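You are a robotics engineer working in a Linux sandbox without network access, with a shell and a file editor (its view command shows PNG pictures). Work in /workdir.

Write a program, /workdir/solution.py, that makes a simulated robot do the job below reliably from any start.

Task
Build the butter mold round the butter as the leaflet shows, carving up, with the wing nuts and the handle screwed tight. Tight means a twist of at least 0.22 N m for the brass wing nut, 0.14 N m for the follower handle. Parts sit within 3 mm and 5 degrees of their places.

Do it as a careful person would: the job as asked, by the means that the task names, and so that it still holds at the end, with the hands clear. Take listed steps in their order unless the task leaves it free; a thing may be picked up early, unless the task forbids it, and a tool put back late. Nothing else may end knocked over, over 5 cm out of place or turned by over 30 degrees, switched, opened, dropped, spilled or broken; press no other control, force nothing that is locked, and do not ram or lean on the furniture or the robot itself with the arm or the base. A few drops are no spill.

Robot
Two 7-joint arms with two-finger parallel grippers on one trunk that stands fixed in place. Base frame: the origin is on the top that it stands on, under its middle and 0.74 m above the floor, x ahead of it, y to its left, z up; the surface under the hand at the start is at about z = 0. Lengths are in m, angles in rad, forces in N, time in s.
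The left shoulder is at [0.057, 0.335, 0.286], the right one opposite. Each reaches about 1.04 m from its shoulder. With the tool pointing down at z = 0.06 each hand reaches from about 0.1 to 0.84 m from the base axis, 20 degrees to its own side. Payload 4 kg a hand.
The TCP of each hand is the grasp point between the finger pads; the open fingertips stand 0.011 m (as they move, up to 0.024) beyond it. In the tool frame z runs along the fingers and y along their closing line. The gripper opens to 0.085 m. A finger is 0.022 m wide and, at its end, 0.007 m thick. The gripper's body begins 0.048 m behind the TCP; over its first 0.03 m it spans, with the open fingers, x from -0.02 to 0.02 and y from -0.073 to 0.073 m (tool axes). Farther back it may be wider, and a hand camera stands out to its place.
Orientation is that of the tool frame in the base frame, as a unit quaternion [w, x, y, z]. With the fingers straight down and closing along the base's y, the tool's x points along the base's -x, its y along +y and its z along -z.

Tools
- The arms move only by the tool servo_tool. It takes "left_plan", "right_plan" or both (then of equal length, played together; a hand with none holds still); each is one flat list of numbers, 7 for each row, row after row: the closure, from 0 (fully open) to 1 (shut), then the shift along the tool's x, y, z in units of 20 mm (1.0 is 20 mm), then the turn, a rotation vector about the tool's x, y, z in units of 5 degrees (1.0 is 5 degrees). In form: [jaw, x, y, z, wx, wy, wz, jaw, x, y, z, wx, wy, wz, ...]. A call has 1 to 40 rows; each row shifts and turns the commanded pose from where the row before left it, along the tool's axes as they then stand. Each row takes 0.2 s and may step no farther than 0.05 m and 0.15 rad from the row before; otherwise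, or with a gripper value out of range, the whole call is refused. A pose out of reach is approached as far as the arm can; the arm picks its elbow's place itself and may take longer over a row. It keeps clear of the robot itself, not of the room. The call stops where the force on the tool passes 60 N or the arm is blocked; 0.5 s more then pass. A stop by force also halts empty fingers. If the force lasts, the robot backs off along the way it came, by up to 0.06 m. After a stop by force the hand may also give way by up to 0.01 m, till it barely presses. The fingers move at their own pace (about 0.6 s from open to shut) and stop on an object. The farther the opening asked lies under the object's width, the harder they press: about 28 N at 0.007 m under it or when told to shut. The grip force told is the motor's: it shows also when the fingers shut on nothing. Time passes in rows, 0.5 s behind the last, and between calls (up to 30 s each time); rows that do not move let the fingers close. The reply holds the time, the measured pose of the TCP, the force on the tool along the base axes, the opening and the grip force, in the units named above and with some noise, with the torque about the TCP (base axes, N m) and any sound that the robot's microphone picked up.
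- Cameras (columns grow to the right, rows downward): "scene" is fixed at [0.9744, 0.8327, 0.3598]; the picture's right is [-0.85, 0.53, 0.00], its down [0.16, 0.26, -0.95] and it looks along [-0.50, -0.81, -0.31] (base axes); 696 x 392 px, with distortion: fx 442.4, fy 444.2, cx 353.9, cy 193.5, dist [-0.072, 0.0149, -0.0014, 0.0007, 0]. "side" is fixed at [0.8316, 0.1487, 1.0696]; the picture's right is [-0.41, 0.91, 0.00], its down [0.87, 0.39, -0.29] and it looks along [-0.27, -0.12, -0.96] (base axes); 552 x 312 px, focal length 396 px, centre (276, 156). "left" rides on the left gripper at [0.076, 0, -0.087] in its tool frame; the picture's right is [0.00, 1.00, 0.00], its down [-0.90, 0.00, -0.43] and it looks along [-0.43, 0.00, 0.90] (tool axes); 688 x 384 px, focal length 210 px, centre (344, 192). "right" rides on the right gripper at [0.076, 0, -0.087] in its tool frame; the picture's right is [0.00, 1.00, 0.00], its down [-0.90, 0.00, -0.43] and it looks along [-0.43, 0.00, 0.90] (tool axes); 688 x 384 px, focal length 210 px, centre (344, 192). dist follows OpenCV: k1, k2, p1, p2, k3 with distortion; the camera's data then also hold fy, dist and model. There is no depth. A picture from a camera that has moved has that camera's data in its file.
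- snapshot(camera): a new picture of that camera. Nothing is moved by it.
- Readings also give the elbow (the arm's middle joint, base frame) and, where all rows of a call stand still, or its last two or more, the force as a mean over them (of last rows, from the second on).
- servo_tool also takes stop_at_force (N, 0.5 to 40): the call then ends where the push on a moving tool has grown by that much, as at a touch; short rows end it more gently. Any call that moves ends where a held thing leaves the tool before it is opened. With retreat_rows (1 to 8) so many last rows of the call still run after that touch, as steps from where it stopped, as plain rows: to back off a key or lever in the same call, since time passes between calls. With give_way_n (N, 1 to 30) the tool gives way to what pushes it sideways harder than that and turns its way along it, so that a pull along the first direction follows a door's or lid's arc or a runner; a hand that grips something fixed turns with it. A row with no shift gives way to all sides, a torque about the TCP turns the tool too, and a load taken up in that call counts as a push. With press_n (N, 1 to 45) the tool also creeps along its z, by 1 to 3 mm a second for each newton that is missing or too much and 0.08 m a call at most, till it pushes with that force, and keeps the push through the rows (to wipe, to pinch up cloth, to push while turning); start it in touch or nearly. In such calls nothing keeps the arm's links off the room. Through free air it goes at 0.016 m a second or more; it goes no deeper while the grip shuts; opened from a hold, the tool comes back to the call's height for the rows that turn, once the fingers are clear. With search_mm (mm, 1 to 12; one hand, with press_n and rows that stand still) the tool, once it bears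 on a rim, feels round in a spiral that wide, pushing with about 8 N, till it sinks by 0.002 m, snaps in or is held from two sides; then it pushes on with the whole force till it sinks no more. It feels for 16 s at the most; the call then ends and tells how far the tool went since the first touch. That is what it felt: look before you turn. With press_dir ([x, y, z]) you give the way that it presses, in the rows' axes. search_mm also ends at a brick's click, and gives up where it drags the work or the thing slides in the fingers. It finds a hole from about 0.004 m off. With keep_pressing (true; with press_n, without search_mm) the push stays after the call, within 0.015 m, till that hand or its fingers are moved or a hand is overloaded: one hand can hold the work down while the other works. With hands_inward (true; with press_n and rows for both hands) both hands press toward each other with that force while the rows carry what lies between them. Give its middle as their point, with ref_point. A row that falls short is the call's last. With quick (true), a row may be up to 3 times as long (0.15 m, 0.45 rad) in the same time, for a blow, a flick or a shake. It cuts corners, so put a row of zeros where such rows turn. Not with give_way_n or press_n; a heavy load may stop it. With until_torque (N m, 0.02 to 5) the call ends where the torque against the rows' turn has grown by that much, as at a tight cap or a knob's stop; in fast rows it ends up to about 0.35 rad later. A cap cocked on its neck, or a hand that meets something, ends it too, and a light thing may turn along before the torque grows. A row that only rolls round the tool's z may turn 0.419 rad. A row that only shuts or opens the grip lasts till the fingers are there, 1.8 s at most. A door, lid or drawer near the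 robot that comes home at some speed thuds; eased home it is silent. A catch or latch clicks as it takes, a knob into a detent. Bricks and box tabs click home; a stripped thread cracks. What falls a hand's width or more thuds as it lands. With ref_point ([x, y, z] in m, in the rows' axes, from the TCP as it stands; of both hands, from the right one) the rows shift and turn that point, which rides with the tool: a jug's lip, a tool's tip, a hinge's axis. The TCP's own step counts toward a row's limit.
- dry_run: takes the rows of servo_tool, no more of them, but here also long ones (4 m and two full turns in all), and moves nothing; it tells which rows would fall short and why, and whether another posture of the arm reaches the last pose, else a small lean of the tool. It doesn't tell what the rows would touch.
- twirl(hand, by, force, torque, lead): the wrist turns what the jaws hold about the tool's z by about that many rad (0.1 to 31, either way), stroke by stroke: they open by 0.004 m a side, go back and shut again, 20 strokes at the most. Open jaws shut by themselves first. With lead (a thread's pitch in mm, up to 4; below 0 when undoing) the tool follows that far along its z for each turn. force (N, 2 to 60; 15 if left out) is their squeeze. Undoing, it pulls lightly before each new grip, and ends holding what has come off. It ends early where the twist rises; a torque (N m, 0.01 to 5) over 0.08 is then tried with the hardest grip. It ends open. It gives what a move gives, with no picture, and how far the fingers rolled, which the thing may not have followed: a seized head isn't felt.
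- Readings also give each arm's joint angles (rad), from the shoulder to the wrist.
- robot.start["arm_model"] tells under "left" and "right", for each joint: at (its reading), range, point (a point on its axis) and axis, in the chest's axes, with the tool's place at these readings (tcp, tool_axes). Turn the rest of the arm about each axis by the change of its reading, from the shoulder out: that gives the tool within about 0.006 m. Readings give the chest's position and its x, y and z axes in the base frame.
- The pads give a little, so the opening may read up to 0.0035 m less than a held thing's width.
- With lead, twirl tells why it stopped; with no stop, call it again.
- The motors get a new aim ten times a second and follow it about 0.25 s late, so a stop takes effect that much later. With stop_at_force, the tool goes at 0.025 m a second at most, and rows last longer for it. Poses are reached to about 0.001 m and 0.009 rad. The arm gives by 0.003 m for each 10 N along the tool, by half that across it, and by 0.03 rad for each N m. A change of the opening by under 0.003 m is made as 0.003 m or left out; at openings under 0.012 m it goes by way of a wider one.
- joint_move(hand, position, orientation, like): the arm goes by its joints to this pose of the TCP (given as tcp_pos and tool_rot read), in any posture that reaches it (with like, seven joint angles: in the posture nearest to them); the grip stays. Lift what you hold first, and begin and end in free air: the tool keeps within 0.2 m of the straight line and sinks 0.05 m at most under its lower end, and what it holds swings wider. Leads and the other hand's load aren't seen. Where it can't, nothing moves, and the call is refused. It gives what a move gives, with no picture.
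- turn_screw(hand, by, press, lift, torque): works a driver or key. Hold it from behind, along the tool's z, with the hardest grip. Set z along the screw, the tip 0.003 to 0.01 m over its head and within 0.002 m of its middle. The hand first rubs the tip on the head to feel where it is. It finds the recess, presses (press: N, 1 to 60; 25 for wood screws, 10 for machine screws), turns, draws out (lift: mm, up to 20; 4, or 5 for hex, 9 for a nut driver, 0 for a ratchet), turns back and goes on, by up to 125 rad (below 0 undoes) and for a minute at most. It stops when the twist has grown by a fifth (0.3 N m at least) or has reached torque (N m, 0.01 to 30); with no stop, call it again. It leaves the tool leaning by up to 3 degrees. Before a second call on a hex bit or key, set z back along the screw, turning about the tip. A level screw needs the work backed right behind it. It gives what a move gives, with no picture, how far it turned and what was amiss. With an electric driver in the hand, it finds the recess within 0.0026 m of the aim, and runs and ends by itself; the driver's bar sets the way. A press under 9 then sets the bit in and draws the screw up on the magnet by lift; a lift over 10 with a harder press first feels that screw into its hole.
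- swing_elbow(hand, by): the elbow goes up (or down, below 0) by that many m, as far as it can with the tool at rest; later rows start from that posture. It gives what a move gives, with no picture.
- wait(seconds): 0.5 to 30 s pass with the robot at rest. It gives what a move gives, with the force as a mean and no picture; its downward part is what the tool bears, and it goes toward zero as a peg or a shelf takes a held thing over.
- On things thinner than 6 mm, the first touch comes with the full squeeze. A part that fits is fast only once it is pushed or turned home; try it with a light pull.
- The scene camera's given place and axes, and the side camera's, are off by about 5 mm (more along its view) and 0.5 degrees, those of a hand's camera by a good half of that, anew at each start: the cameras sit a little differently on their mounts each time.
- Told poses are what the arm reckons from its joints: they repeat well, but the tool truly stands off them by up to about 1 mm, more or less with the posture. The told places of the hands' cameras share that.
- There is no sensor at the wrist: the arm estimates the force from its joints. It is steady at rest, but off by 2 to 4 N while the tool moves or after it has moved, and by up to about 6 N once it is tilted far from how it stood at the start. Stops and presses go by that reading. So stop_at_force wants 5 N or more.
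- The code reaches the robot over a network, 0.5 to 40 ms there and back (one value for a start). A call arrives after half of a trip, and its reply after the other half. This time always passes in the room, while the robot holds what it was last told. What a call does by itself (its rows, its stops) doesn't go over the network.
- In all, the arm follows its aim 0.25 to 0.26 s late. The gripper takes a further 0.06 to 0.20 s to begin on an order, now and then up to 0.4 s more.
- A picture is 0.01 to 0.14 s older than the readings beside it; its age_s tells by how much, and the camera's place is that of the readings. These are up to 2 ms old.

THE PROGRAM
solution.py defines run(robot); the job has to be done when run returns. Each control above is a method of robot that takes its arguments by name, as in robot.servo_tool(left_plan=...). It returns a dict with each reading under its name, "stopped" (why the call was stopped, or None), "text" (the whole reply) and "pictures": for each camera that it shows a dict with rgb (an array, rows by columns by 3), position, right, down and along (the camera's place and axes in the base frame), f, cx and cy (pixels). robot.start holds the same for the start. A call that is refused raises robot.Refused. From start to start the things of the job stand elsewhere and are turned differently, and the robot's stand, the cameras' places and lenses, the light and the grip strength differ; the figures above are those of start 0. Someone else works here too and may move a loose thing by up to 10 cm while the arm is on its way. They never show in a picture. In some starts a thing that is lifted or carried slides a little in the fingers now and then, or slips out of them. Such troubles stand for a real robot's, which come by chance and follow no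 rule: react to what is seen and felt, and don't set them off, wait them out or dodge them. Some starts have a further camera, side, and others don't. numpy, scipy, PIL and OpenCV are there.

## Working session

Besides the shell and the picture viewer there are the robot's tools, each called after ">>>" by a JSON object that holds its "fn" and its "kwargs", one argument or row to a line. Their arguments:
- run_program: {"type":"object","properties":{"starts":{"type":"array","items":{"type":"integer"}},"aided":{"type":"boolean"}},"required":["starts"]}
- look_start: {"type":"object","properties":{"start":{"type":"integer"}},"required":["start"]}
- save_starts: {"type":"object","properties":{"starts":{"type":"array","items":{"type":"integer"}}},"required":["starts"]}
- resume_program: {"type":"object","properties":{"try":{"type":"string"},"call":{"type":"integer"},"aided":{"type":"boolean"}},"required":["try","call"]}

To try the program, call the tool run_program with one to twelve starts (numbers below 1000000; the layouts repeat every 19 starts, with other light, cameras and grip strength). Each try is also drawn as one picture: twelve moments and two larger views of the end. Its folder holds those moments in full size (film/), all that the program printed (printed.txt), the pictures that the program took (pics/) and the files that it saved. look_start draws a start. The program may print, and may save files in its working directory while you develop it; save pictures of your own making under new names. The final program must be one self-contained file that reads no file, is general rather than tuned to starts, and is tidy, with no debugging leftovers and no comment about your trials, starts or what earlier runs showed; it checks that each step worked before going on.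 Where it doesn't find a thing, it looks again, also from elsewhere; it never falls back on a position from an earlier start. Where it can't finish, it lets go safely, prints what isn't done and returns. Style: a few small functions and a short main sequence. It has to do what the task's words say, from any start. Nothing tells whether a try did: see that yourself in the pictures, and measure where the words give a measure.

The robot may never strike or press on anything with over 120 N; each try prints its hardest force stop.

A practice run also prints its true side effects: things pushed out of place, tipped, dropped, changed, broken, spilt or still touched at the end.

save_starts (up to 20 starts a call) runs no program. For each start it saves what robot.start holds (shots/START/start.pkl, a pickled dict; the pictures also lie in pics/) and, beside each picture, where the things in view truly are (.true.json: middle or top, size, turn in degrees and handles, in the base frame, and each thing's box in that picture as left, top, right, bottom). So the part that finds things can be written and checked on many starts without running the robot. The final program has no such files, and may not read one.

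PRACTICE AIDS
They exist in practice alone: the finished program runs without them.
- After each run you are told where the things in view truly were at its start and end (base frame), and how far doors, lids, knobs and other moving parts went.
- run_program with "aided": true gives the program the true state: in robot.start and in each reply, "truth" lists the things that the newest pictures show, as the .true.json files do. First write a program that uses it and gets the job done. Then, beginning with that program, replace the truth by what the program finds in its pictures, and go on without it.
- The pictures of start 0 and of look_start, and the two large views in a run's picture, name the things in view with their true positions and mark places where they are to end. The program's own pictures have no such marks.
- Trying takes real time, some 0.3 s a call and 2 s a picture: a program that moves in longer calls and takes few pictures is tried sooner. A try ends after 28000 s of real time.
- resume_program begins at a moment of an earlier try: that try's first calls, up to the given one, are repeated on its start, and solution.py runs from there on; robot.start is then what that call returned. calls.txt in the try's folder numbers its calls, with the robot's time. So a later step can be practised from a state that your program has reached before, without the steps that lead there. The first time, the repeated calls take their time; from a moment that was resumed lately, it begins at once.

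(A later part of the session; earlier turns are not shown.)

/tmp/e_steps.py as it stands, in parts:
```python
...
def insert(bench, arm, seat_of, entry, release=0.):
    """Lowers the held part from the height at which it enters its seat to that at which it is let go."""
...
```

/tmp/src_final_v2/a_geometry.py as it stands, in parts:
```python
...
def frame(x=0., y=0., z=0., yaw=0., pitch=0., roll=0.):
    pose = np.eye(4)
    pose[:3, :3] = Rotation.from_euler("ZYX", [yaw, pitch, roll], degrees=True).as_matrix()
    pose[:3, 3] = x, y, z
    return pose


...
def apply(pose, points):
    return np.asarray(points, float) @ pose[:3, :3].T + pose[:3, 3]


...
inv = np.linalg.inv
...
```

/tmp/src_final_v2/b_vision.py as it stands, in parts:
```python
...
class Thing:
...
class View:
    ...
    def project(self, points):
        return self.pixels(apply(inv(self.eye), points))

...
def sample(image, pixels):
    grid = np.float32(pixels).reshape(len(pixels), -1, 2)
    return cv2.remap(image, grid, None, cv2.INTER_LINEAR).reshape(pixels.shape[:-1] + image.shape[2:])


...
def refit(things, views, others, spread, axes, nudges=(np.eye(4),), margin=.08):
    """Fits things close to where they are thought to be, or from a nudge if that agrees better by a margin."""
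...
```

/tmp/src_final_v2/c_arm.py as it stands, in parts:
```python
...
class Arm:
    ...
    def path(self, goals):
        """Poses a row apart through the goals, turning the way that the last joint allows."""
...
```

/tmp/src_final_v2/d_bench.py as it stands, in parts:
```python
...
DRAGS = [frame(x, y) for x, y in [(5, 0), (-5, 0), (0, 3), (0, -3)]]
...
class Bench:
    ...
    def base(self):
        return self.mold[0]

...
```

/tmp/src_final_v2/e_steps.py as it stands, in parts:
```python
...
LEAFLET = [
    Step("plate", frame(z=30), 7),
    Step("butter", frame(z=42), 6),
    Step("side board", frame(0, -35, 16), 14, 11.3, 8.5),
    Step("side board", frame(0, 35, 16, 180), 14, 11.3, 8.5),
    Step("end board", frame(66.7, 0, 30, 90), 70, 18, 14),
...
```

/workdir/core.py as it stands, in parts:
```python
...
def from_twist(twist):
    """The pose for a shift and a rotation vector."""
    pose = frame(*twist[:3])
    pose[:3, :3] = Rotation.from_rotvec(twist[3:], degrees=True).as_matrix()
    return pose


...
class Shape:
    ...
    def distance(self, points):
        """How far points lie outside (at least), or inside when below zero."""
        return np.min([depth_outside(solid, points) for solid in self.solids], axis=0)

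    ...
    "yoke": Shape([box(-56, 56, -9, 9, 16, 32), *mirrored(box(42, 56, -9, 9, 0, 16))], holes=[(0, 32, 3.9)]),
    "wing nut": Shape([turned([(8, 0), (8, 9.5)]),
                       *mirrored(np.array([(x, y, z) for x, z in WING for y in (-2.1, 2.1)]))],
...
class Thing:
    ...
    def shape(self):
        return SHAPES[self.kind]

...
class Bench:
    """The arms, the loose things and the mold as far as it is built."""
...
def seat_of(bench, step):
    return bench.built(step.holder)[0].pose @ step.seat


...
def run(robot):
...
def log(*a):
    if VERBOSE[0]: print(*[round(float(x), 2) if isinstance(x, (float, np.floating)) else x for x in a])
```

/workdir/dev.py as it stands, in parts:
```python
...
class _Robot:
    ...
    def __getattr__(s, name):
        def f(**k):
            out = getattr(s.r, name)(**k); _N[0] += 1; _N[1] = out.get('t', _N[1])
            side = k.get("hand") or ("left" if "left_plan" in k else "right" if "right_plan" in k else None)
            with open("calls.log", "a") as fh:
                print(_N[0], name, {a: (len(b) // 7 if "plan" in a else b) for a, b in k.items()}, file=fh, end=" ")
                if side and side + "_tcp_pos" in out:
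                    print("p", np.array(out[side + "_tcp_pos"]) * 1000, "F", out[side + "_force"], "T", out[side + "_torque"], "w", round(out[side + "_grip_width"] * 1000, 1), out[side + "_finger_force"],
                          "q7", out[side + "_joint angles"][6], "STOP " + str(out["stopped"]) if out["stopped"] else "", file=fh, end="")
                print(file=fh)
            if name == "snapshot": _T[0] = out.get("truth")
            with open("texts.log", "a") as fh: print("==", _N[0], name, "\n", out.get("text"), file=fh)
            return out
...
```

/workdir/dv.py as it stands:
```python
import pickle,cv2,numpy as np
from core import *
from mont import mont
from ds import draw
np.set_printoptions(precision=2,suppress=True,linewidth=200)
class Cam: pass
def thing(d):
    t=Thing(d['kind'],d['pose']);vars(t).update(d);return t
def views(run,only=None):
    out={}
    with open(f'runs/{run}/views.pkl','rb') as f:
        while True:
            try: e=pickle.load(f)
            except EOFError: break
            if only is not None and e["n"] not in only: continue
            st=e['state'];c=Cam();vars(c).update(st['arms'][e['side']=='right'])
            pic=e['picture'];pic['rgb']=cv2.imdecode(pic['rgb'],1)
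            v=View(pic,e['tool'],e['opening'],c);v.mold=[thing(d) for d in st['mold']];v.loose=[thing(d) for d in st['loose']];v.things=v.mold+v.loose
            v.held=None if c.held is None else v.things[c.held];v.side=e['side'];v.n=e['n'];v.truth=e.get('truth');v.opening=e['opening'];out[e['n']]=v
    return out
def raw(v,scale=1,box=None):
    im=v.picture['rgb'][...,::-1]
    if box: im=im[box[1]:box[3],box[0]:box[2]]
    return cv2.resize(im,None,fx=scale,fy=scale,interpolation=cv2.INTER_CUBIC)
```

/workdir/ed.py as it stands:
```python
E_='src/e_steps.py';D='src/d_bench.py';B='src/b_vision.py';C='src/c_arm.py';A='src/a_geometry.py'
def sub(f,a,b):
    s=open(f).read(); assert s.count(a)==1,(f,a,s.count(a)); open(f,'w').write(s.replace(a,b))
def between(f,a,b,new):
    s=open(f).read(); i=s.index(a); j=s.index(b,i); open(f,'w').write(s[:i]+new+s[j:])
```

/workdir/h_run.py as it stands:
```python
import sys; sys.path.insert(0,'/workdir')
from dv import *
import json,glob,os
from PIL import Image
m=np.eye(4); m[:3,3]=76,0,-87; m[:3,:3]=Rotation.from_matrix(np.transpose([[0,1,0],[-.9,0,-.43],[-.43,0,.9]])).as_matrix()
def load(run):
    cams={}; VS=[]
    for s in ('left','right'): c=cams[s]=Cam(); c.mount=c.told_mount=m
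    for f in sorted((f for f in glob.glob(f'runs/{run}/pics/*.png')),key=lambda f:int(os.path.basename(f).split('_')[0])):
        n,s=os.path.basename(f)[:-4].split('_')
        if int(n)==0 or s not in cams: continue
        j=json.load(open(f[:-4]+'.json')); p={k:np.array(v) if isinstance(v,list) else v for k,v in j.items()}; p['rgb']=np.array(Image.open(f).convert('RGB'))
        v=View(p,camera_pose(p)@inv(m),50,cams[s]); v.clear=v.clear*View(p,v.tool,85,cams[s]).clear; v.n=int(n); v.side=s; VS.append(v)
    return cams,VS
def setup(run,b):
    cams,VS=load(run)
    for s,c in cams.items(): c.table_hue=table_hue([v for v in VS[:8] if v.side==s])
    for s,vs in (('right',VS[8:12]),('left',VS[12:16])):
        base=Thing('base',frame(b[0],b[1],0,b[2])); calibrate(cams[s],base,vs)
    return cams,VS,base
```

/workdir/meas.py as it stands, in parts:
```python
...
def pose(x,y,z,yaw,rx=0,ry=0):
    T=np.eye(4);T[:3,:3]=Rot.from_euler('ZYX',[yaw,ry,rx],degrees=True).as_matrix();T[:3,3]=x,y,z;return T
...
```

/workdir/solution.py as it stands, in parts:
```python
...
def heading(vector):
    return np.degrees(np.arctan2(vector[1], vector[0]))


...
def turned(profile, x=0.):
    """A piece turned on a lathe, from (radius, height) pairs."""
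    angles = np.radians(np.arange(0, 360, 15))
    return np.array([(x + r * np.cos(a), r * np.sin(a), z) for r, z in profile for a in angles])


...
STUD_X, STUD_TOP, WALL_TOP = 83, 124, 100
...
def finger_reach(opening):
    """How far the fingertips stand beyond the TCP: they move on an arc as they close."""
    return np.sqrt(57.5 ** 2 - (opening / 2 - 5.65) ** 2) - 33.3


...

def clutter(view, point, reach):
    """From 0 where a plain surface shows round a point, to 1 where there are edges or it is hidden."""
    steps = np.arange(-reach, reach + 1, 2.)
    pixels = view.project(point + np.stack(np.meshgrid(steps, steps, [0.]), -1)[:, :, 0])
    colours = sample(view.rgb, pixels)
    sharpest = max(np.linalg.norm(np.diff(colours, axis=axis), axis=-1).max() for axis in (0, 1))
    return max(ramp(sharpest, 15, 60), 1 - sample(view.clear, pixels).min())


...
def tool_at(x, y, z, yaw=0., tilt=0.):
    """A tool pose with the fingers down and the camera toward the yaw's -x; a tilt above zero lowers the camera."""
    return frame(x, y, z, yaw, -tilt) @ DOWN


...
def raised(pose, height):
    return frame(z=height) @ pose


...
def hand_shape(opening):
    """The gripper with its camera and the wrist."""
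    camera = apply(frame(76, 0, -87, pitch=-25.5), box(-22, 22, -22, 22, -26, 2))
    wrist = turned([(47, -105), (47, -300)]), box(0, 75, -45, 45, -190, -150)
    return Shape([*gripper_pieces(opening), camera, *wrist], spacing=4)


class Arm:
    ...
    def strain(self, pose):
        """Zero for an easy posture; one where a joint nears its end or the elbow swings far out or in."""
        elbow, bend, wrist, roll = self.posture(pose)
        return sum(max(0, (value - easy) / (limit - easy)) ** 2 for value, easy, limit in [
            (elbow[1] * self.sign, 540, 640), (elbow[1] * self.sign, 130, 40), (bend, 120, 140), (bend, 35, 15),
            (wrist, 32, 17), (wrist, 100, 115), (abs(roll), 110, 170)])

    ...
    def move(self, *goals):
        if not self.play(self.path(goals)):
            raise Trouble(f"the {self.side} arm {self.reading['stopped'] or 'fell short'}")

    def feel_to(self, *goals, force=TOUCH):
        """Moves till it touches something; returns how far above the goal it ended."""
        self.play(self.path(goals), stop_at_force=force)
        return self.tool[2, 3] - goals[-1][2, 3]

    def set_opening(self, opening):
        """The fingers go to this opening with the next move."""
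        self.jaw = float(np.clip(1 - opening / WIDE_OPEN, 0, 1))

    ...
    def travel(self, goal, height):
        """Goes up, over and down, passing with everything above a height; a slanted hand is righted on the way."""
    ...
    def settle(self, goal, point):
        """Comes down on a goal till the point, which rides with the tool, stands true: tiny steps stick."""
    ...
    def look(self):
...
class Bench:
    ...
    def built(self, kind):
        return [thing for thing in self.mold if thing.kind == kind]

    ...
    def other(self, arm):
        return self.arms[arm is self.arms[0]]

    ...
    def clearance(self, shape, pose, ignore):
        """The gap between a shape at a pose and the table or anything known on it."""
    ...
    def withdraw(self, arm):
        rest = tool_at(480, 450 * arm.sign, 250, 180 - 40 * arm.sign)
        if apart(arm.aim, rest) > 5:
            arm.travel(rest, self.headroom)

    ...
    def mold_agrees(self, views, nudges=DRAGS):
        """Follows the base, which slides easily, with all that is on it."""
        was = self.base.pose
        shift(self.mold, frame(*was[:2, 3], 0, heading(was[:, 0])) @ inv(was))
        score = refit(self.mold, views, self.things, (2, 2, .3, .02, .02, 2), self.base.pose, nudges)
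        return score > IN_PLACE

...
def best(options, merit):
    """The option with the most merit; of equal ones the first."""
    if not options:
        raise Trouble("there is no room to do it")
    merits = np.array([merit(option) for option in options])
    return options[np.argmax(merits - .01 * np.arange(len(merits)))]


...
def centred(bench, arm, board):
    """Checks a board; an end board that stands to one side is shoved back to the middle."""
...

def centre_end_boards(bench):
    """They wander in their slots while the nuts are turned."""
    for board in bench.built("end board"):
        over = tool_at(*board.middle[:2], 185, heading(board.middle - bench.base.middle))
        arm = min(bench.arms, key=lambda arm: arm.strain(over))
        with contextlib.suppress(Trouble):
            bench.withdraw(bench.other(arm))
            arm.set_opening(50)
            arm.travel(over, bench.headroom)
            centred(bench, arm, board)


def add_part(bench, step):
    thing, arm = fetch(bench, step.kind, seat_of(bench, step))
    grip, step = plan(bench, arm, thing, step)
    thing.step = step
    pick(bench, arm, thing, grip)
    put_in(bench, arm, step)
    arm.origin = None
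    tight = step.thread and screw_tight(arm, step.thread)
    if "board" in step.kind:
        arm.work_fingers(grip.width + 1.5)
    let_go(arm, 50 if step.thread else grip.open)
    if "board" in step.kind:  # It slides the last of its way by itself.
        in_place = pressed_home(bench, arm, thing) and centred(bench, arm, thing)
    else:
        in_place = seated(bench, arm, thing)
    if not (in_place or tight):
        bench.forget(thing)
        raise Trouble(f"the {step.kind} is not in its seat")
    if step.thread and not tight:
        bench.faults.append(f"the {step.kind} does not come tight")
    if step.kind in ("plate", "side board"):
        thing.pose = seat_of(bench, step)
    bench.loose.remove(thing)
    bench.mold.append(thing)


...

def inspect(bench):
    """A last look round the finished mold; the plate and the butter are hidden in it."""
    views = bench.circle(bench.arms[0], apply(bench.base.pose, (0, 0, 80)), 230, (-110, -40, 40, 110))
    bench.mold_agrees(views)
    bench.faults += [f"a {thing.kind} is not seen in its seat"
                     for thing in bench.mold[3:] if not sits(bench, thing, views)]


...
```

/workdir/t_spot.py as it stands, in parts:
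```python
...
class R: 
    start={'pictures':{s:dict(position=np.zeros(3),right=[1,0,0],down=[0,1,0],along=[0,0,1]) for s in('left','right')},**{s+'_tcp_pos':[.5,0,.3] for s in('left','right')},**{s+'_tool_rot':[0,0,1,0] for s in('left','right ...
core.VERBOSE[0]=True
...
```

```bash
cd /workdir
cat > /tmp/t_end.py <<'E'
import sys; sys.path.insert(0,"/workdir")
from h_run import *
from multiprocessing import Pool
def side_shift(view, seat):
    shifts = np.arange(-5, 5.1, .2)
    def light(x):
        return sample(view.rgb, view.project(apply(seat, [[(x + s, y, 70) for y in (-2, 0, 2)] for s in shifts]))).sum((1, 2))
    c=(light(-31.3) - light(-33.3) + light(31.3) - light(33.3))/18
    far=c[abs(shifts-shifts[c.argmax()])>2].max()
    return shifts[c.argmax()],c.max(),far
def one(a):
    cv2.setNumThreads(1)
    k,b,e,tr=a; cams,VS,base=setup(f'046_start{k}',b); out=f'{k} truth'
    base.pose=frame(e[0],e[1],0,e[2]); ims=[]
    T=sorted((apply(inv(base.pose),(*p,0)) for p in tr),key=lambda p:-p[0]); out+=f' +x {T[0][1]:.1f} -x {T[1][1]:.1f}\n'
    for v in VS[-24:]:
        eye=(inv(base.pose)@v.eye)[:3,3]; tl=(inv(base.pose)@v.tool)[:3,3]
        if np.linalg.norm(eye[:2])>130 or tl[2]<150: continue
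        mold=[Thing('base',base.pose.copy())]+[Thing(st.kind,base.pose@st.seat) for st in LEAFLET[:8]]
        s=refit(mold,[v],mold,(2,2,.3,.02,.02,2),mold[0].pose,DRAGS); r=''
        for t,nm in zip(mold[5:7],('+x','-x')):
            px=v.project(apply(t.pose,[(-33,0,70),(33,0,70)]))
            if (sample(v.clear,px[None])>.5).all():
                d,c,f=side_shift(v,t.pose); r+=f' {nm} {d:.1f} ({c:.0f}/{f:.0f})'
        if r: out+=f'   {v.n} eye {eye.round()} {s:.2f}{r}\n'
    return out
C=[(417,(426,45,170),(428.4,45,170),[(494,33),(362,60)]),(421,(479,4,155),(473,6,154),[(533,-24),(412,38)]),(412,(458,-10,114),(459,-11,113.4),[(487,-71),(434,51)]),
(415,(547,3,-177),(548.3,3,-177.7),[(482,1),(615,7)]),(414,(468,31,57),(468.4,31,57),[(431,-24),(505,87)]),(422,(429,-49,-28),(429,-43,-34.3),[(485,-80),(374,-5)])]
with Pool(2) as p:
    for r in p.map(one,C): print(r,end='')
E
time OMP_NUM_THREADS=1 timeout 400 python /tmp/t_end.py
```

```text
417 truth +x -3.2 -x 0.4
   653 eye [ 11.  -2. 276.] 0.65 -x 1.0 (124/16)
   671 eye [-78.  -2. 266.] 0.40 +x 5.0 (6/5) -x 0.6 (103/9)
   682 eye [-78.  -2. 267.] 0.51 +x -1.6 (52/21) -x 1.0 (111/3)
   740 eye [-10. -79. 292.] 0.55 -x 0.8 (113/21)
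   802 eye [-40. -64. 308.] 0.55 +x -2.0 (62/25) -x 0.6 (111/16)
   805 eye [ 17.  15. 310.] 0.56 +x -3.2 (75/5) -x 1.0 (109/13)
   808 eye [-50. 118. 271.] 0.63 -x 0.0 (85/13)
   812 eye [-22.  -7. 310.] 0.51 -x 1.0 (94/6)
   815 eye [ -16. -129.  271.] 0.66 -x 0.2 (102/24)
421 truth +x -2.0 -x 0.7
   492 eye [-81. -79. 276.] 0.71 +x -0.4 (109/17) -x 0.4 (79/10)
   587 eye [-21.   2. 276.] 0.64 +x -0.2 (128/8)
   591 eye [ -0.   2. 269.] 0.57 -x 0.6 (113/13)
   609 eye [-89.   1. 266.] 0.12 +x 1.2 (4/3) -x -0.2 (17/-3)
   620 eye [-87.   2. 270.] 0.55 +x -0.8 (29/12) -x 0.8 (113/1)
   658 eye [  1. -79. 294.] 0.55 +x -0.4 (78/9)
   661 eye [  4. -79. 273.] 0.56 +x -0.4 (81/12)
   721 eye [ -2.  79. 311.] 0.51 +x -2.8 (73/11) -x 1.6 (108/15)
   725 eye [ 14.  19. 313.] 0.49 +x -3.0 (108/14)
   731 eye [-22.  -8. 312.] 0.53 -x 1.6 (111/12)
   734 eye [  15. -129.  275.] 0.64 +x -3.0 (91/7)
412 truth +x -1.7 -x -1.9
   500 eye [-30. -60. 277.] 0.69 +x -1.6 (46/6) -x -0.6 (92/7)
   597 eye [-13.   1. 279.] 0.66 +x -1.4 (108/11)
   601 eye [  8.  -2. 275.] 0.58 -x -0.8 (69/13)
   618 eye [-79.   1. 272.] 0.35 +x -2.2 (23/12) -x -0.6 (107/1)
   631 eye [-79.   2. 273.] 0.56 +x -2.2 (39/17) -x -0.8 (69/-0)
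   668 eye [ 59. -58. 297.] 0.59 +x -1.0 (75/-1) -x -0.8 (61/8)
   671 eye [ 59. -58. 277.] 0.58 +x -1.2 (79/-2) -x -0.8 (59/17)
   727 eye [-46.  62. 317.] 0.58 +x -1.2 (68/3) -x -0.8 (65/8)
   731 eye [  0.  23. 317.] 0.58 -x -1.0 (73/11)
   737 eye [-10. -20. 317.] 0.49 -x -1.6 (111/9)
415 truth +x -0.7 -x -1.3
   605 eye [-12.   1. 273.] 0.68 +x -0.8 (101/10)
   622 eye [-77.  -1. 266.] 0.36 +x 0.2 (2/1) -x -1.2 (131/9)
   633 eye [-77.  -1. 269.] 0.54 +x -0.8 (86/14) -x -0.6 (107/5)
   691 eye [-24. -75. 294.] 0.47 -x -0.8 (98/26)
   753 eye [ 34.  68. 310.] 0.48 +x -0.4 (75/11)
   756 eye [ 18.  11. 311.] 0.56 +x -0.8 (82/12)
   759 eye [-30. 124. 273.] 0.49 -x -1.0 (65/16)
   762 eye [-22.  -1. 311.] 0.47 +x -1.6 (72/10) -x -0.8 (114/13)
   766 eye [ -36. -123.  272.] 0.57 -x -1.2 (92/27)
414 truth +x -0.2 -x 1.4
   622 eye [-79.  -1. 260.] 0.27 +x 5.0 (3/3) -x 0.8 (90/12)
   631 eye [-77.  -2. 263.] 0.44 +x 0.0 (82/20) -x 1.2 (82/13)
   702 eye [ 76.  24. 286.] 0.47 +x -0.4 (73/15)
   763 eye [-75. -16. 304.] 0.48 +x 0.2 (61/20) -x 0.4 (57/13)
   766 eye [-24.   9. 306.] 0.48 -x 1.0 (70/15)
   769 eye [-86. -95. 268.] 0.45 +x -0.4 (41/22) -x 0.6 (41/12)
   772 eye [ 15. -21. 306.] 0.46 +x 0.0 (71/14) -x 0.8 (69/9)
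   775 eye [123.  37. 268.] 0.49 +x 0.6 (61/10)
422 truth +x 1.0 -x 0.4
   587 eye [  5.   1. 265.] 0.76 -x -0.6 (104/9)
   592 eye [ -6.  -2. 268.] 0.75 +x 0.8 (85/7)
   601 eye [-16.  -4. 273.] 0.72 +x -2.2 (82/-1)
   610 eye [-15.   0. 273.] 0.75 +x 0.8 (83/7)
   628 eye [ 74.   1. 258.] 0.35 +x 0.8 (73/10) -x -3.0 (4/3)
   637 eye [ 73.   1. 259.] 0.46 +x 0.6 (65/3) -x -0.6 (51/13)
   674 eye [-10.  73. 283.] 0.51 -x -0.4 (64/6)
   733 eye [ 10. -72. 300.] 0.49 +x 0.2 (52/11) -x -1.0 (48/1)
   736 eye [-11. -18. 301.] 0.52 -x -0.4 (72/7)
   739 eye [ 78. -95. 265.] 0.58 +x 0.4 (57/13) -x -1.4 (22/5)
   742 eye [ 19.  11. 301.] 0.54 +x 0.6 (60/8)
   745 eye [-19. 122. 264.] 0.64 -x 0.0 (81/17)
real	1m16.289s
user	2m14.035s
sys	0m6.715s
```

```bash
cd /workdir; cat > /tmp/t.py <<'E'
from ed import *
sub(B,'''def clutter(view, point, reach):''','''def side_shift(view, base, end):
    """How far the board at one end stands aside, by the steps from its light top to the dark slots; 0 if unclear."""
    shifts = np.arange(-5, 5.1, .2)

    def light(y):
        points = [[(end * x, y + shift, WALL_TOP) for x in (67, 69, 71)] for shift in shifts]
        return sample(view.rgb, view.project(apply(base.pose, points))).mean((1, 2))

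    steps = light(-31.3) - light(-33.3) + light(31.3) - light(33.3)
    return shifts[steps.argmax()] * (steps.max() > 60)


def clutter(view, point, reach):''')
between(E_,'def centre_end_boards(bench):','def add_part(','''def stand_over(bench, board, outward=0):
    """Brings the handier hand over an end board, with its camera toward the mold's middle."""
    over = frame(*board.middle[:2], 0, heading(board.middle - bench.base.middle)) @ tool_at(outward, 0, 185)
    arm = min(bench.arms, key=lambda arm: arm.strain(over))
    bench.withdraw(bench.other(arm))
    arm.set_opening(50)
    arm.travel(over, bench.headroom)
    return arm


def centre_end_boards(bench):
    """They wander in their slots while the nuts are turned."""
    for board in bench.built("end board"):
        with contextlib.suppress(Trouble):
            centred(bench, stand_over(bench, board), board)


def nudge(bench, arm, end, shift):
    """Shoves an end board back with one fingertip, in the gap between the follower and the yoke."""
    base, side, hand = bench.base.pose, np.sign(shift), hand_shape(round(arm.opening))
    middle = base @ frame(end * (71.2 + arm.opening / 2), 0, WALL_TOP + finger_reach(arm.opening))
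    middle = min((middle @ tool_at(0, 0, 0, yaw) for yaw in (90, -90)), key=arm.strain)
    ways = [[frame(*side * (y - way) * base[:3, 1]) @ middle for way in (0, abs(shift) + 1.6)]  # The pad lags behind.
            for y in (16, 21, 26, 8, 0, -10, -20)]
    start, finish = best(ways, lambda way: min(2, *(bench.clearance(hand, raised(pose, 6), None) for pose in way)))
    arm.travel(raised(start, 50), bench.headroom)
    arm.settle(raised(start, 40), start[:3, 3])
    gap = arm.feel_to(raised(arm.aim, -44)) - 4
    if gap < 2.5:
        pressing = raised(arm.aim, -2.5)
        arm.move(pressing, finish @ inv(start) @ pressing)
    arm.move(raised(arm.aim, 50))


def trim_end_boards(bench):
    """The follower may drag them aside while the handle is turned."""
    for board in bench.built("end board"):
        end = np.sign(board.step.seat[0, 3])
        with contextlib.suppress(Trouble):
            for shoves_left in (3, 2, 1, 0):
                arm = stand_over(bench, board, outward=25)
                view = arm.look()
                shift = bench.mold_agrees([view]) * side_shift(view, bench.base, end)
                if abs(shift) < 1.7:
                    break
                print(f"An end board stands {abs(shift):.1f} mm to one side.")
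                if shoves_left:
                    nudge(bench, arm, end, shift)


''')
sub(E_,'''        inspect(bench)
    except''','''        trim_end_boards(bench)
        inspect(bench)
    except''')
E
python - < /tmp/t.py; python build.py; cat build.py; awk 'length>120' solution.py
```

```text
1831 lines
import glob,sys,re
parts=sorted(glob.glob('src/[a-z]_*.py'))
s='\n\n'.join(open(p).read().rstrip()+'\n' for p in parts)
open('core.py','w').write(s+'\n\nVERBOSE=[False]\ndef log(*a):\n    if VERBOSE[0]: print(*[round(float(x), 2) if isinstance(x, (float, np.floating)) else x for x in a])\n')
extras=sys.argv[1:]
if not extras: s=re.sub(r'(?m)^ *log\(.*\n','',s)
for extra in extras: s+='\n\n'+open(extra).read()
open('solution.py','w').write(s)
print(len(s.splitlines()),'lines')
```

```bash
cd /workdir; cat > /tmp/t.py <<'E'
from ed import *
sub(E_,'''    arm.settle(raised(start, 40), start[:3, 3])
    gap = arm.feel_to(raised(arm.aim, -44)) - 4
''','''    arm.settle(raised(start, 22), start[:3, 3])
    gap = arm.feel_to(raised(arm.aim, start[2, 3] - 4 - arm.aim[2, 3])) - 4
''')
import subprocess; subprocess.run(['python','build.py'])
from h_run import *
import core,time
class R:
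    Refused=KeyError
    def __init__(s):
        s.pose={'left':tool_at(480,300,250,180),'right':tool_at(480,-300,250,180)}; s.jaw={'left':0,'right':0}; s.trace=[]
        s.start=s.rd(); s.start['pictures']={k:s.pic(k) for k in s.pose}
    def pic(s,k):
        e=s.pose[k]@m; return dict(position=e[:3,3]/1000,right=e[:3,0],down=e[:3,1],along=e[:3,2])
    def rd(s,st=None):
        o={'stopped':st}
        for k,p in s.pose.items():
            o[k+'_tcp_pos']=p[:3,3]/1000;o[k+'_tool_rot']=np.roll(Rotation.from_matrix(p[:3,:3]).as_quat(),1);o[k+'_grip_width']=(1-s.jaw[k])*.0853;o[k+'_joint angles']=[0,.3,0,1.5,0,1.3,0]
        return o
    def servo_tool(s,stop_at_force=None,**k):
        (name,plan),=k.items(); side=name[:-5]; st=None
        for r in np.reshape(plan,(-1,7)):
            assert np.linalg.norm(r[1:4])*20<=50 and np.radians(np.linalg.norm(r[4:])*5)<=.15
            s.jaw[side]=r[0]; s.pose[side]=s.pose[side]@from_twist(r[1:]*(20,20,20,5,5,5))
            low=100+finger_reach(50)
            if stop_at_force and s.pose[side][2,3]<low: s.pose[side][2,3]=low; st='touch'
            s.trace.append((side,s.pose[side].copy()))
        return s.rd(st)
for bx,by,yaw in [(428,45,170),(548,3,-178),(467,-61,79),(488,-76,25)]:
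  for end,sh,ny in [(1,-3.2,20),(-1,2.4,-40),(1,2,80),(-1,-4,0),(1,-3,-30)]:
    r=R(); b=Bench(r); b.mold=[Thing('base',frame(bx,by,0,yaw))]
    for st in LEAFLET:
        t=Thing(st.kind,seat_of(b,st)@frame(yaw=ny*(st.kind=='wing nut'))); t.step=st; b.mold.append(t)
    board=b.built('end board')[end<0]; arm=stand_over(b,board,25); ov=arm.aim; n=len(r.trace); t0=time.time()
    nudge(b,arm,end,sh); tr=[p for _,p in r.trace[n:]]
    tall=[t for t in b.mold if t.kind in('wing nut','handle','yoke','follower')]
    cl=min(min(t.shape.distance(apply(inv(t.pose)@p,hand_shape(50).points)).min(),hand_shape(50).distance(apply(inv(p)@t.pose,t.shape.points)).min()) for p in tr+[ov] for t in tall)
    low=[(inv(b.base.pose)@p)[:3,3].round(1) for p in tr if p[2,3]<120]
    print((bx,by,yaw),end,sh,ny,arm.side,'strain %.2f %.2f'%(arm.strain(ov),arm.strain(tr[-1])),'clear %.1f'%cl,*low,'eye',(inv(b.base.pose)@ov@m)[:3,3].round())
cams,VS,base=setup('046_start417',(426,45,170)); v=[v for v in VS if v.n==805][0]
mold=[Thing('base',frame(428.4,45,0,170))]; b.mold=mold
for st in LEAFLET: mold.append(Thing(st.kind,seat_of(b,st)))
print(b.mold_agrees([v]),side_shift(v,b.base,1),side_shift(v,b.base,-1), b.mold_agrees([v])*side_shift(v,b.base,1))
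E
OMP_NUM_THREADS=1 timeout 300 python - < /tmp/t.py
```

```text
1831 lines
(428, 45, 170) 1 -3.2 20 left strain 0.00 0.00 clear 3.0 [ 96.2  20.  118.3] [ 96.2  24.8 118.3] eye [ 16.  -0. 272.]
(428, 45, 170) -1 2.4 -40 right strain 0.13 0.00 clear 3.0 [-96.2  16.  118.3] [-96.2  12.  118.3] eye [-16.   0. 272.]
(428, 45, 170) 1 2 80 left strain 0.00 0.00 clear 3.0 [ 96.2  16.  118.3] [ 96.2  12.4 118.3] eye [ 16.  -0. 272.]
(428, 45, 170) -1 -4 0 right strain 0.13 0.00 clear 3.0 [-96.2 -26.  118.3] [-96.2 -20.4 118.3] eye [-16.   0. 272.]
(428, 45, 170) 1 -3 -30 left strain 0.00 0.00 clear 2.6 [ 96.2 -16.  118.3] [ 96.2 -11.4 118.3] eye [ 16.  -0. 272.]
(548, 3, -178) 1 -3.2 20 left strain 0.00 0.00 clear 3.0 [ 96.2  20.  118.3] [ 96.2  24.8 118.3] eye [ 16.  -0. 272.]
(548, 3, -178) -1 2.4 -40 left strain 0.41 0.01 clear 3.0 [-96.2  16.  118.3] [-96.2  12.  118.3] eye [-16.   0. 272.]
(548, 3, -178) 1 2 80 left strain 0.00 0.00 clear 3.0 [ 96.2  16.  118.3] [ 96.2  12.4 118.3] eye [ 16.  -0. 272.]
(548, 3, -178) -1 -4 0 left strain 0.41 0.00 clear 3.0 [-96.2 -26.  118.3] [-96.2 -20.4 118.3] eye [-16.   0. 272.]
(548, 3, -178) 1 -3 -30 left strain 0.00 0.00 clear 2.6 [ 96.2 -16.  118.3] [ 96.2 -11.4 118.3] eye [ 16.  -0. 272.]
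(467, -61, 79) 1 -3.2 20 left strain 0.00 0.00 clear 3.0 [ 96.2  20.  118.3] [ 96.2  24.8 118.3] eye [ 16.   0. 272.]
(467, -61, 79) -1 2.4 -40 right strain 0.00 0.00 clear 3.0 [-96.2  16.  118.3] [-96.2  12.  118.3] eye [-16.  -0. 272.]
(467, -61, 79) 1 2 80 left strain 0.00 0.00 clear 3.0 [ 96.2  16.  118.3] [ 96.2  12.4 118.3] eye [ 16.   0. 272.]
(467, -61, 79) -1 -4 0 right strain 0.00 0.00 clear 3.0 [-96.2 -26.  118.3] [-96.2 -20.4 118.3] eye [-16.  -0. 272.]
(467, -61, 79) 1 -3 -30 left strain 0.00 0.00 clear 2.6 [ 96.2 -16.  118.3] [ 96.2 -11.4 118.3] eye [ 16.   0. 272.]
(488, -76, 25) 1 -3.2 20 left strain 0.02 0.00 clear 3.0 [ 96.2  20.  118.3] [ 96.2  24.8 118.3] eye [ 16.   0. 272.]
(488, -76, 25) -1 2.4 -40 right strain 0.00 0.00 clear 3.0 [-96.2  16.  118.3] [-96.2  12.  118.3] eye [-16.   0. 272.]
(488, -76, 25) 1 2 80 left strain 0.02 0.00 clear 3.0 [ 96.2  16.  118.3] [ 96.2  12.4 118.3] eye [ 16.   0. 272.]
(488, -76, 25) -1 -4 0 right strain 0.00 0.00 clear 3.0 [-96.2 -26.  118.3] [-96.2 -20.4 118.3] eye [-16.   0. 272.]
(488, -76, 25) 1 -3 -30 left strain 0.02 0.00 clear 2.6 [ 96.2 -16.  118.3] [ 96.2 -11.4 118.3] eye [ 16.   0. 272.]
True -2.9999999999999982 0.8000000000000052 -2.9999999999999982
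```

```bash
cd /workdir; python build.py; rm -rf /tmp/src_final_v3; cp -r src /tmp/src_final_v3; cp solution.py /tmp/final_v3.py; md5sum solution.py; grep -c "log(" solution.py; python -c "import solution"
```

```text
1831 lines
af500bd44d0264d33b1babf1e9755804  solution.py
0
```

>>> {"fn": "run_program", "kwargs": {
  "starts": [424,425,426,427]
}}

```text
start 424: the program ran to its end; ended at 1323 s after 756 calls; force stops 0; side effects: none; picture: runs/047_start424/film.png
truly, at the start (base frame, m): mold base middle [0.491, -0.012, 0.062], turned 44.0 degrees; carved plate middle [0.45, 0.215, 0.018], turned 92.0 degrees; butter block middle [0.638, -0.26, 0.03], turned -76.0 degrees; side board middle [0.433, -0.296, 0.046], turned 89.0 degrees; end board middle [0.547, -0.357, 0.039], turned 89.0 degrees; yoke middle [0.486, 0.323, 0.02], turned 92.0 degrees; side board middle [0.488, -0.296, 0.046], turned 89.0 degrees; end board middle [0.548, -0.237, 0.039], turned 89.0 degrees; yoke middle [0.478, 0.448, 0.016], turned 99.0 degrees; follower board middle [0.545, 0.218, 0.025], turned 92.0 degrees; brass wing nut middle [0.646, 0.192, 0.014], turned 92.0 degrees; brass wing nut middle [0.597, 0.247, 0.012], turned 78.0 degrees; follower handle middle [0.639, 0.39, 0.019], turned 165.0 degrees; butter mold leaflet middle [0.23, 0.006, 0.133], turned 99.0 degrees; enamel tray middle [0.548, 0.273, 0.008], turned 92.0 degrees; enamel tray middle [0.543, -0.297, 0.01], turned 89.0 degrees
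truly, at the end (base frame, m): mold base middle [0.492, -0.013, 0.062], turned 44.0 degrees; carved plate middle [0.493, -0.013, 0.036], turned 44.0 degrees; butter block middle [0.493, -0.013, 0.068], turned 44.0 degrees; side board middle [0.468, 0.012, 0.058], turned -136.0 degrees; end board middle [0.443, -0.059, 0.065], turned 134.0 degrees; yoke middle [0.552, 0.045, 0.1], turned 45.0 degrees; side board middle [0.517, -0.038, 0.058], turned 44.0 degrees; end board middle [0.54, 0.034, 0.065], turned 135.0 degrees; yoke middle [0.433, -0.071, 0.1], turned 45.0 degrees; follower board middle [0.493, -0.013, 0.107], turned 43.0 degrees; brass wing nut middle [0.552, 0.045, 0.126], turned -155.0 degrees; brass wing nut middle [0.433, -0.071, 0.126], turned 3.0 degrees; follower handle middle [0.493, -0.013, 0.137], turned -120.0 degrees; enamel tray middle [0.542, -0.297, 0.01], turned 89.0 degrees; enamel tray middle [0.548, 0.272, 0.008], turned 92.0 degrees; yellow t-shirt middle [0.213, -0.486, 0.034], its own corners (two of the hem, then the upper outer ends) [[0.213, -0.417, 0.002], [0.213, -0.474, 0.001], [0.12, -0.515, 0.001], [0.295, -0.427, 0.005]], the middle of its top edge [0.208, -0.577, 0.002], 21% lying open
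The wing nut is tight at 0.37 N m.
The wing nut is tight at 0.36 N m.
The handle is tight at 0.34 N m.
The mold is built and screwed tight.

start 425: the program ran to its end; ended at 1614 s after 865 calls; force stops 0; side effects: none; picture: runs/047_start425/film.png
truly, at the start (base frame, m): mold base middle [0.484, -0.059, 0.062], turned -99.0 degrees; carved plate middle [0.458, 0.172, 0.018], turned 94.0 degrees; butter block middle [0.593, -0.412, 0.03], turned -91.0 degrees; side board middle [0.425, -0.35, 0.046], turned 90.0 degrees; end board middle [0.54, -0.41, 0.039], turned 90.0 degrees; yoke middle [0.49, 0.282, 0.02], turned 94.0 degrees; side board middle [0.48, -0.35, 0.046], turned 90.0 degrees; end board middle [0.54, -0.29, 0.039], turned 90.0 degrees; yoke middle [0.563, 0.377, 0.018], turned 113.0 degrees; follower board middle [0.552, 0.179, 0.025], turned 94.0 degrees; brass wing nut middle [0.654, 0.156, 0.014], turned 94.0 degrees; brass wing nut middle [0.644, 0.248, 0.012], turned 142.0 degrees; follower handle middle [0.638, 0.201, 0.019], turned -82.0 degrees; enamel tray middle [0.554, 0.234, 0.008], turned 94.0 degrees; butter mold leaflet middle [0.25, -0.087, 0.133], turned 96.0 degrees; enamel tray middle [0.535, -0.35, 0.01], turned 90.0 degrees
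truly, at the end (base frame, m): mold base middle [0.495, -0.054, 0.062], turned -102.0 degrees; carved plate middle [0.495, -0.054, 0.036], turned 78.0 degrees; butter block middle [0.495, -0.054, 0.068], turned 78.0 degrees; side board middle [0.461, -0.046, 0.058], turned -102.0 degrees; end board middle [0.481, -0.119, 0.065], turned 168.0 degrees; yoke middle [0.512, 0.027, 0.1], turned 78.0 degrees; side board middle [0.529, -0.061, 0.058], turned 78.0 degrees; end board middle [0.509, 0.012, 0.065], turned 168.0 degrees; yoke middle [0.478, -0.135, 0.1], turned 78.0 degrees; follower board middle [0.495, -0.054, 0.107], turned 77.0 degrees; brass wing nut middle [0.512, 0.027, 0.126], turned -155.0 degrees; brass wing nut middle [0.478, -0.135, 0.126], turned 9.0 degrees; follower handle middle [0.495, -0.054, 0.137], turned -83.0 degrees; enamel tray middle [0.535, -0.35, 0.01], turned 90.0 degrees; enamel tray middle [0.556, 0.234, 0.008], turned 94.0 degrees; yellow t-shirt middle [0.213, -0.537, 0.034], its own corners (two of the hem, then the upper outer ends) [[0.213, -0.467, 0.002], [0.213, -0.524, 0.001], [0.119, -0.565, 0.001], [0.295, -0.477, 0.005]], the middle of its top edge [0.208, -0.628, 0.002], 21% lying open
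Setback: the right arm stopped in row 4 (right hand): the held thing left the tool; the commanded pose is now the measured one.
The wing nut is tight at 0.35 N m.
Setback: the left arm stopped in row 4 (left hand): the held thing left the tool; the commanded pose is now the measured one.
The wing nut is tight at 0.35 N m.
Setback: the left arm stopped in row 7 (left hand): the held thing left the tool; the commanded pose is now the measured one.
Setback: the left arm stopped in row 1 (left hand): the held thing left the tool; the commanded pose is now the measured one.
The handle is tight at 0.24 N m.
The mold is built and screwed tight.

start 426: the program ran to its end; ended at 949 s after 529 calls; force stops 0; side effects: none; picture: runs/047_start426/film.png
truly, at the start (base frame, m): mold base middle [0.51, 0.0, 0.062], turned 27.0 degrees; carved plate middle [0.435, 0.225, 0.018], turned 90.0 degrees; butter block middle [0.643, -0.306, 0.03], turned 87.0 degrees; side board middle [0.444, -0.294, 0.046], turned 87.0 degrees; end board middle [0.555, -0.361, 0.039], turned 87.0 degrees; yoke middle [0.475, 0.332, 0.02], turned 90.0 degrees; side board middle [0.499, -0.297, 0.046], turned 87.0 degrees; end board middle [0.562, -0.241, 0.039], turned 87.0 degrees; yoke middle [0.516, 0.449, 0.016], turned -77.0 degrees; follower board middle [0.53, 0.225, 0.025], turned 90.0 degrees; brass wing nut middle [0.63, 0.195, 0.014], turned 90.0 degrees; brass wing nut middle [0.631, 0.418, 0.015], turned -45.0 degrees; follower handle middle [0.595, 0.33, 0.019], turned 48.0 degrees; enamel tray middle [0.535, 0.28, 0.008], turned 90.0 degrees; enamel tray middle [0.554, -0.301, 0.01], turned 87.0 degrees; butter mold leaflet middle [0.245, -0.04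, 0.133], turned 88.0 degrees
truly, at the end (base frame, m): mold base middle [0.51, -0.001, 0.062], turned 26.0 degrees; carved plate middle [0.51, -0.002, 0.036], turned -154.0 degrees; butter block middle [0.51, -0.002, 0.068], turned -154.0 degrees; side board middle [0.495, 0.03, 0.058], turned -154.0 degrees; end board middle [0.45, -0.03, 0.065], turned 116.0 degrees; yoke middle [0.585, 0.035, 0.1], turned 26.0 degrees; side board middle [0.525, -0.033, 0.058], turned 26.0 degrees; end board middle [0.569, 0.029, 0.065], turned 116.0 degrees; yoke middle [0.436, -0.038, 0.1], turned -154.0 degrees; follower board middle [0.53, 0.225, 0.025], turned 90.0 degrees; brass wing nut middle [0.584, 0.035, 0.126], turned -146.0 degrees; brass wing nut middle [0.631, 0.418, 0.015], turned -45.0 degrees; follower handle middle [0.596, 0.329, 0.019], turned -10.0 degrees; enamel tray middle [0.553, -0.301, 0.01], turned 87.0 degrees; enamel tray middle [0.535, 0.28, 0.008], turned 90.0 degrees; yellow t-shirt middle [0.213, -0.487, 0.034], its own corners (two of the hem, then the upper outer ends) [[0.213, -0.417, 0.002], [0.213, -0.474, 0.001], [0.119, -0.515, 0.001], [0.295, -0.427, 0.005]], the middle of its top edge [0.208, -0.578, 0.002], 21% lying open
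Setback: the yoke is not where it was.
The wing nut is tight at 0.35 N m.
Setback: the wing nut is wedged in the tray's rim.
Setback: the wing nut is wedged in the tray's rim.
Setback: the wing nut is wedged in the tray's rim.
Setback: the wing nut is wedged in the tray's rim.
Setback: the wing nut is wedged in the tray's rim.
Setback: the wing nut is wedged in the tray's rim.
Setback: the wing nut is wedged in the tray's rim.
Setback: the wing nut is wedged in the tray's rim.
Not done: the wing nut could not be added; no wing nut added; no follower added; no handle added.

start 427: the program ran to its end; ended at 1317 s after 734 calls; force stops 0; side effects: none; picture: runs/047_start427/film.png
truly, at the start (base frame, m): mold base middle [0.498, -0.028, 0.062], turned -7.0 degrees; carved plate middle [0.435, 0.225, 0.018], turned 90.0 degrees; butter block middle [0.655, -0.262, 0.03], turned 105.0 degrees; side board middle [0.454, -0.286, 0.046], turned 88.0 degrees; end board middle [0.567, -0.35, 0.039], turned 88.0 degrees; yoke middle [0.632, 0.438, 0.018], turned 25.0 degrees; side board middle [0.509, -0.288, 0.046], turned 88.0 degrees; end board middle [0.57, -0.23, 0.039], turned 88.0 degrees; yoke middle [0.481, 0.365, 0.02], turned -97.0 degrees; follower board middle [0.53, 0.225, 0.025], turned 90.0 degrees; brass wing nut middle [0.63, 0.195, 0.014], turned 90.0 degrees; brass wing nut middle [0.564, 0.435, 0.008], turned 164.0 degrees; follower handle middle [0.594, 0.281, 0.019], turned -61.0 degrees; butter mold leaflet middle [0.23, -0.049, 0.133], turned 90.0 degrees; enamel tray middle [0.535, 0.28, 0.008], turned 90.0 degrees; enamel tray middle [0.564, -0.289, 0.01], turned 88.0 degrees
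truly, at the end (base frame, m): mold base middle [0.499, -0.029, 0.062], turned -8.0 degrees; carved plate middle [0.499, -0.029, 0.036], turned 172.0 degrees; butter block middle [0.499, -0.03, 0.068], turned 173.0 degrees; side board middle [0.495, -0.064, 0.058], turned -7.0 degrees; end board middle [0.565, -0.038, 0.065], turned 83.0 degrees; yoke middle [0.581, -0.04, 0.1], turned -7.0 degrees; side board middle [0.503, 0.005, 0.058], turned 173.0 degrees; end board middle [0.433, -0.02, 0.065], turned 83.0 degrees; yoke middle [0.417, -0.019, 0.1], turned 173.0 degrees; follower board middle [0.498, -0.029, 0.107], turned 172.0 degrees; brass wing nut middle [0.417, -0.019, 0.126], turned -154.0 degrees; brass wing nut middle [0.581, -0.04, 0.126], turned 24.0 degrees; follower handle middle [0.498, -0.029, 0.137], turned -81.0 degrees; enamel tray middle [0.563, -0.289, 0.01], turned 88.0 degrees; enamel tray middle [0.535, 0.28, 0.008], turned 90.0 degrees; yellow t-shirt middle [0.213, -0.486, 0.034], its own corners (two of the hem, then the upper outer ends) [[0.213, -0.417, 0.002], [0.213, -0.474, 0.001], [0.12, -0.515, 0.001], [0.295, -0.427, 0.005]], the middle of its top edge [0.208, -0.577, 0.002], 21% lying open
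Setback: the right arm stopped in row 2 (right hand): the held thing left the tool; the commanded pose is now the measured one.
The wing nut is tight at 0.35 N m.
The wing nut is tight at 0.35 N m.
The handle is tight at 0.27 N m.
The mold is built and screwed tight.
```

```bash
cd /workdir; md5sum solution.py; stat -c '%y %n' /tmp/final_v3.py; stat -c '%w %n' runs/047_start42*/film.png runs/047_start42* runs/046_start4{12,16,20,23}/film.png | cut -c12-19,36-
cat > /tmp/t.py <<'E'
import numpy as np
D={424:"492 -13 62 44;493 -13 36 44;493 -13 68 44;468 12 58 -136;443 -59 65 134;552 45 100 45;517 -38 58 44;540 34 65 135;433 -71 100 45;493 -13 107 43;552 45 126 0;433 -71 126 0;493 -13 137 0",
425:"495 -54 62 -102;495 -54 36 78;495 -54 68 78;461 -46 58 -102;481 -119 65 168;512 27 100 78;529 -61 58 78;509 12 65 168;478 -135 100 78;495 -54 107 77;512 27 126 0;478 -135 126 0;495 -54 137 0",
427:"499 -29 62 -8;499 -29 36 172;499 -30 68 173;495 -64 58 -7;565 -38 65 83;581 -40 100 -7;503 5 58 173;433 -20 65 83;417 -19 100 173;498 -29 107 172;417 -19 126 0;581 -40 126 0;498 -29 137 0"}
N='plate butter side end yoke side end yoke follower nut nut handle'.split()
S=dict(plate=(0,0,36,0),butter=(0,0,68,0),side=(0,35,58,0),end=(66.7,0,65,90),yoke=(83,0,100,0),follower=(0,0,107,0),nut=(83,0,126,None),handle=(0,0,137,None))
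for k,s in D.items():
    a=np.array([r.split() for r in s.split(';')],float);b=a[0];t=np.radians(b[3]);R=np.array([[np.cos(t),np.sin(t)],[-np.sin(t),np.cos(t)]]);o=[]
    for n,p in zip(N,a[1:]):
        q=abs(R@(p[:2]-b[:2]));d=np.linalg.norm(np.r_[q,p[2]]-S[n][:3]);y=0 if S[n][3] is None else abs((p[3]-b[3]-S[n][3]+90)%180-90);o.append((d,y,n))
    print(k,'worst %.1f mm (%s)'%(max(o)[0],max(o)[2]),'worst turn',max(x[1] for x in o))
E
python /tmp/t.py
```

```text
af500bd44d0264d33b1babf1e9755804  solution.py
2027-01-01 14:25:49.651621850 +0000 /tmp/final_v3.py
15:24:49 runs/047_start424/film.png
15:33:22 runs/047_start425/film.png
15:05:49 runs/047_start426/film.png
15:24:00 runs/047_start427/film.png
14:27:13 runs/047_start424
14:27:12 runs/047_start425
14:27:13 runs/047_start426
14:27:14 runs/047_start427
13:27:36 runs/046_start412/film.png
13:28:56 runs/046_start416/film.png
13:39:07 runs/046_start420/film.png
13:38:56 runs/046_start423/film.png
424 worst 1.1 mm (end) worst turn 1.0
425 worst 0.8 mm (end) worst turn 1.0
427 worst 1.6 mm (yoke) worst turn 1.0
```

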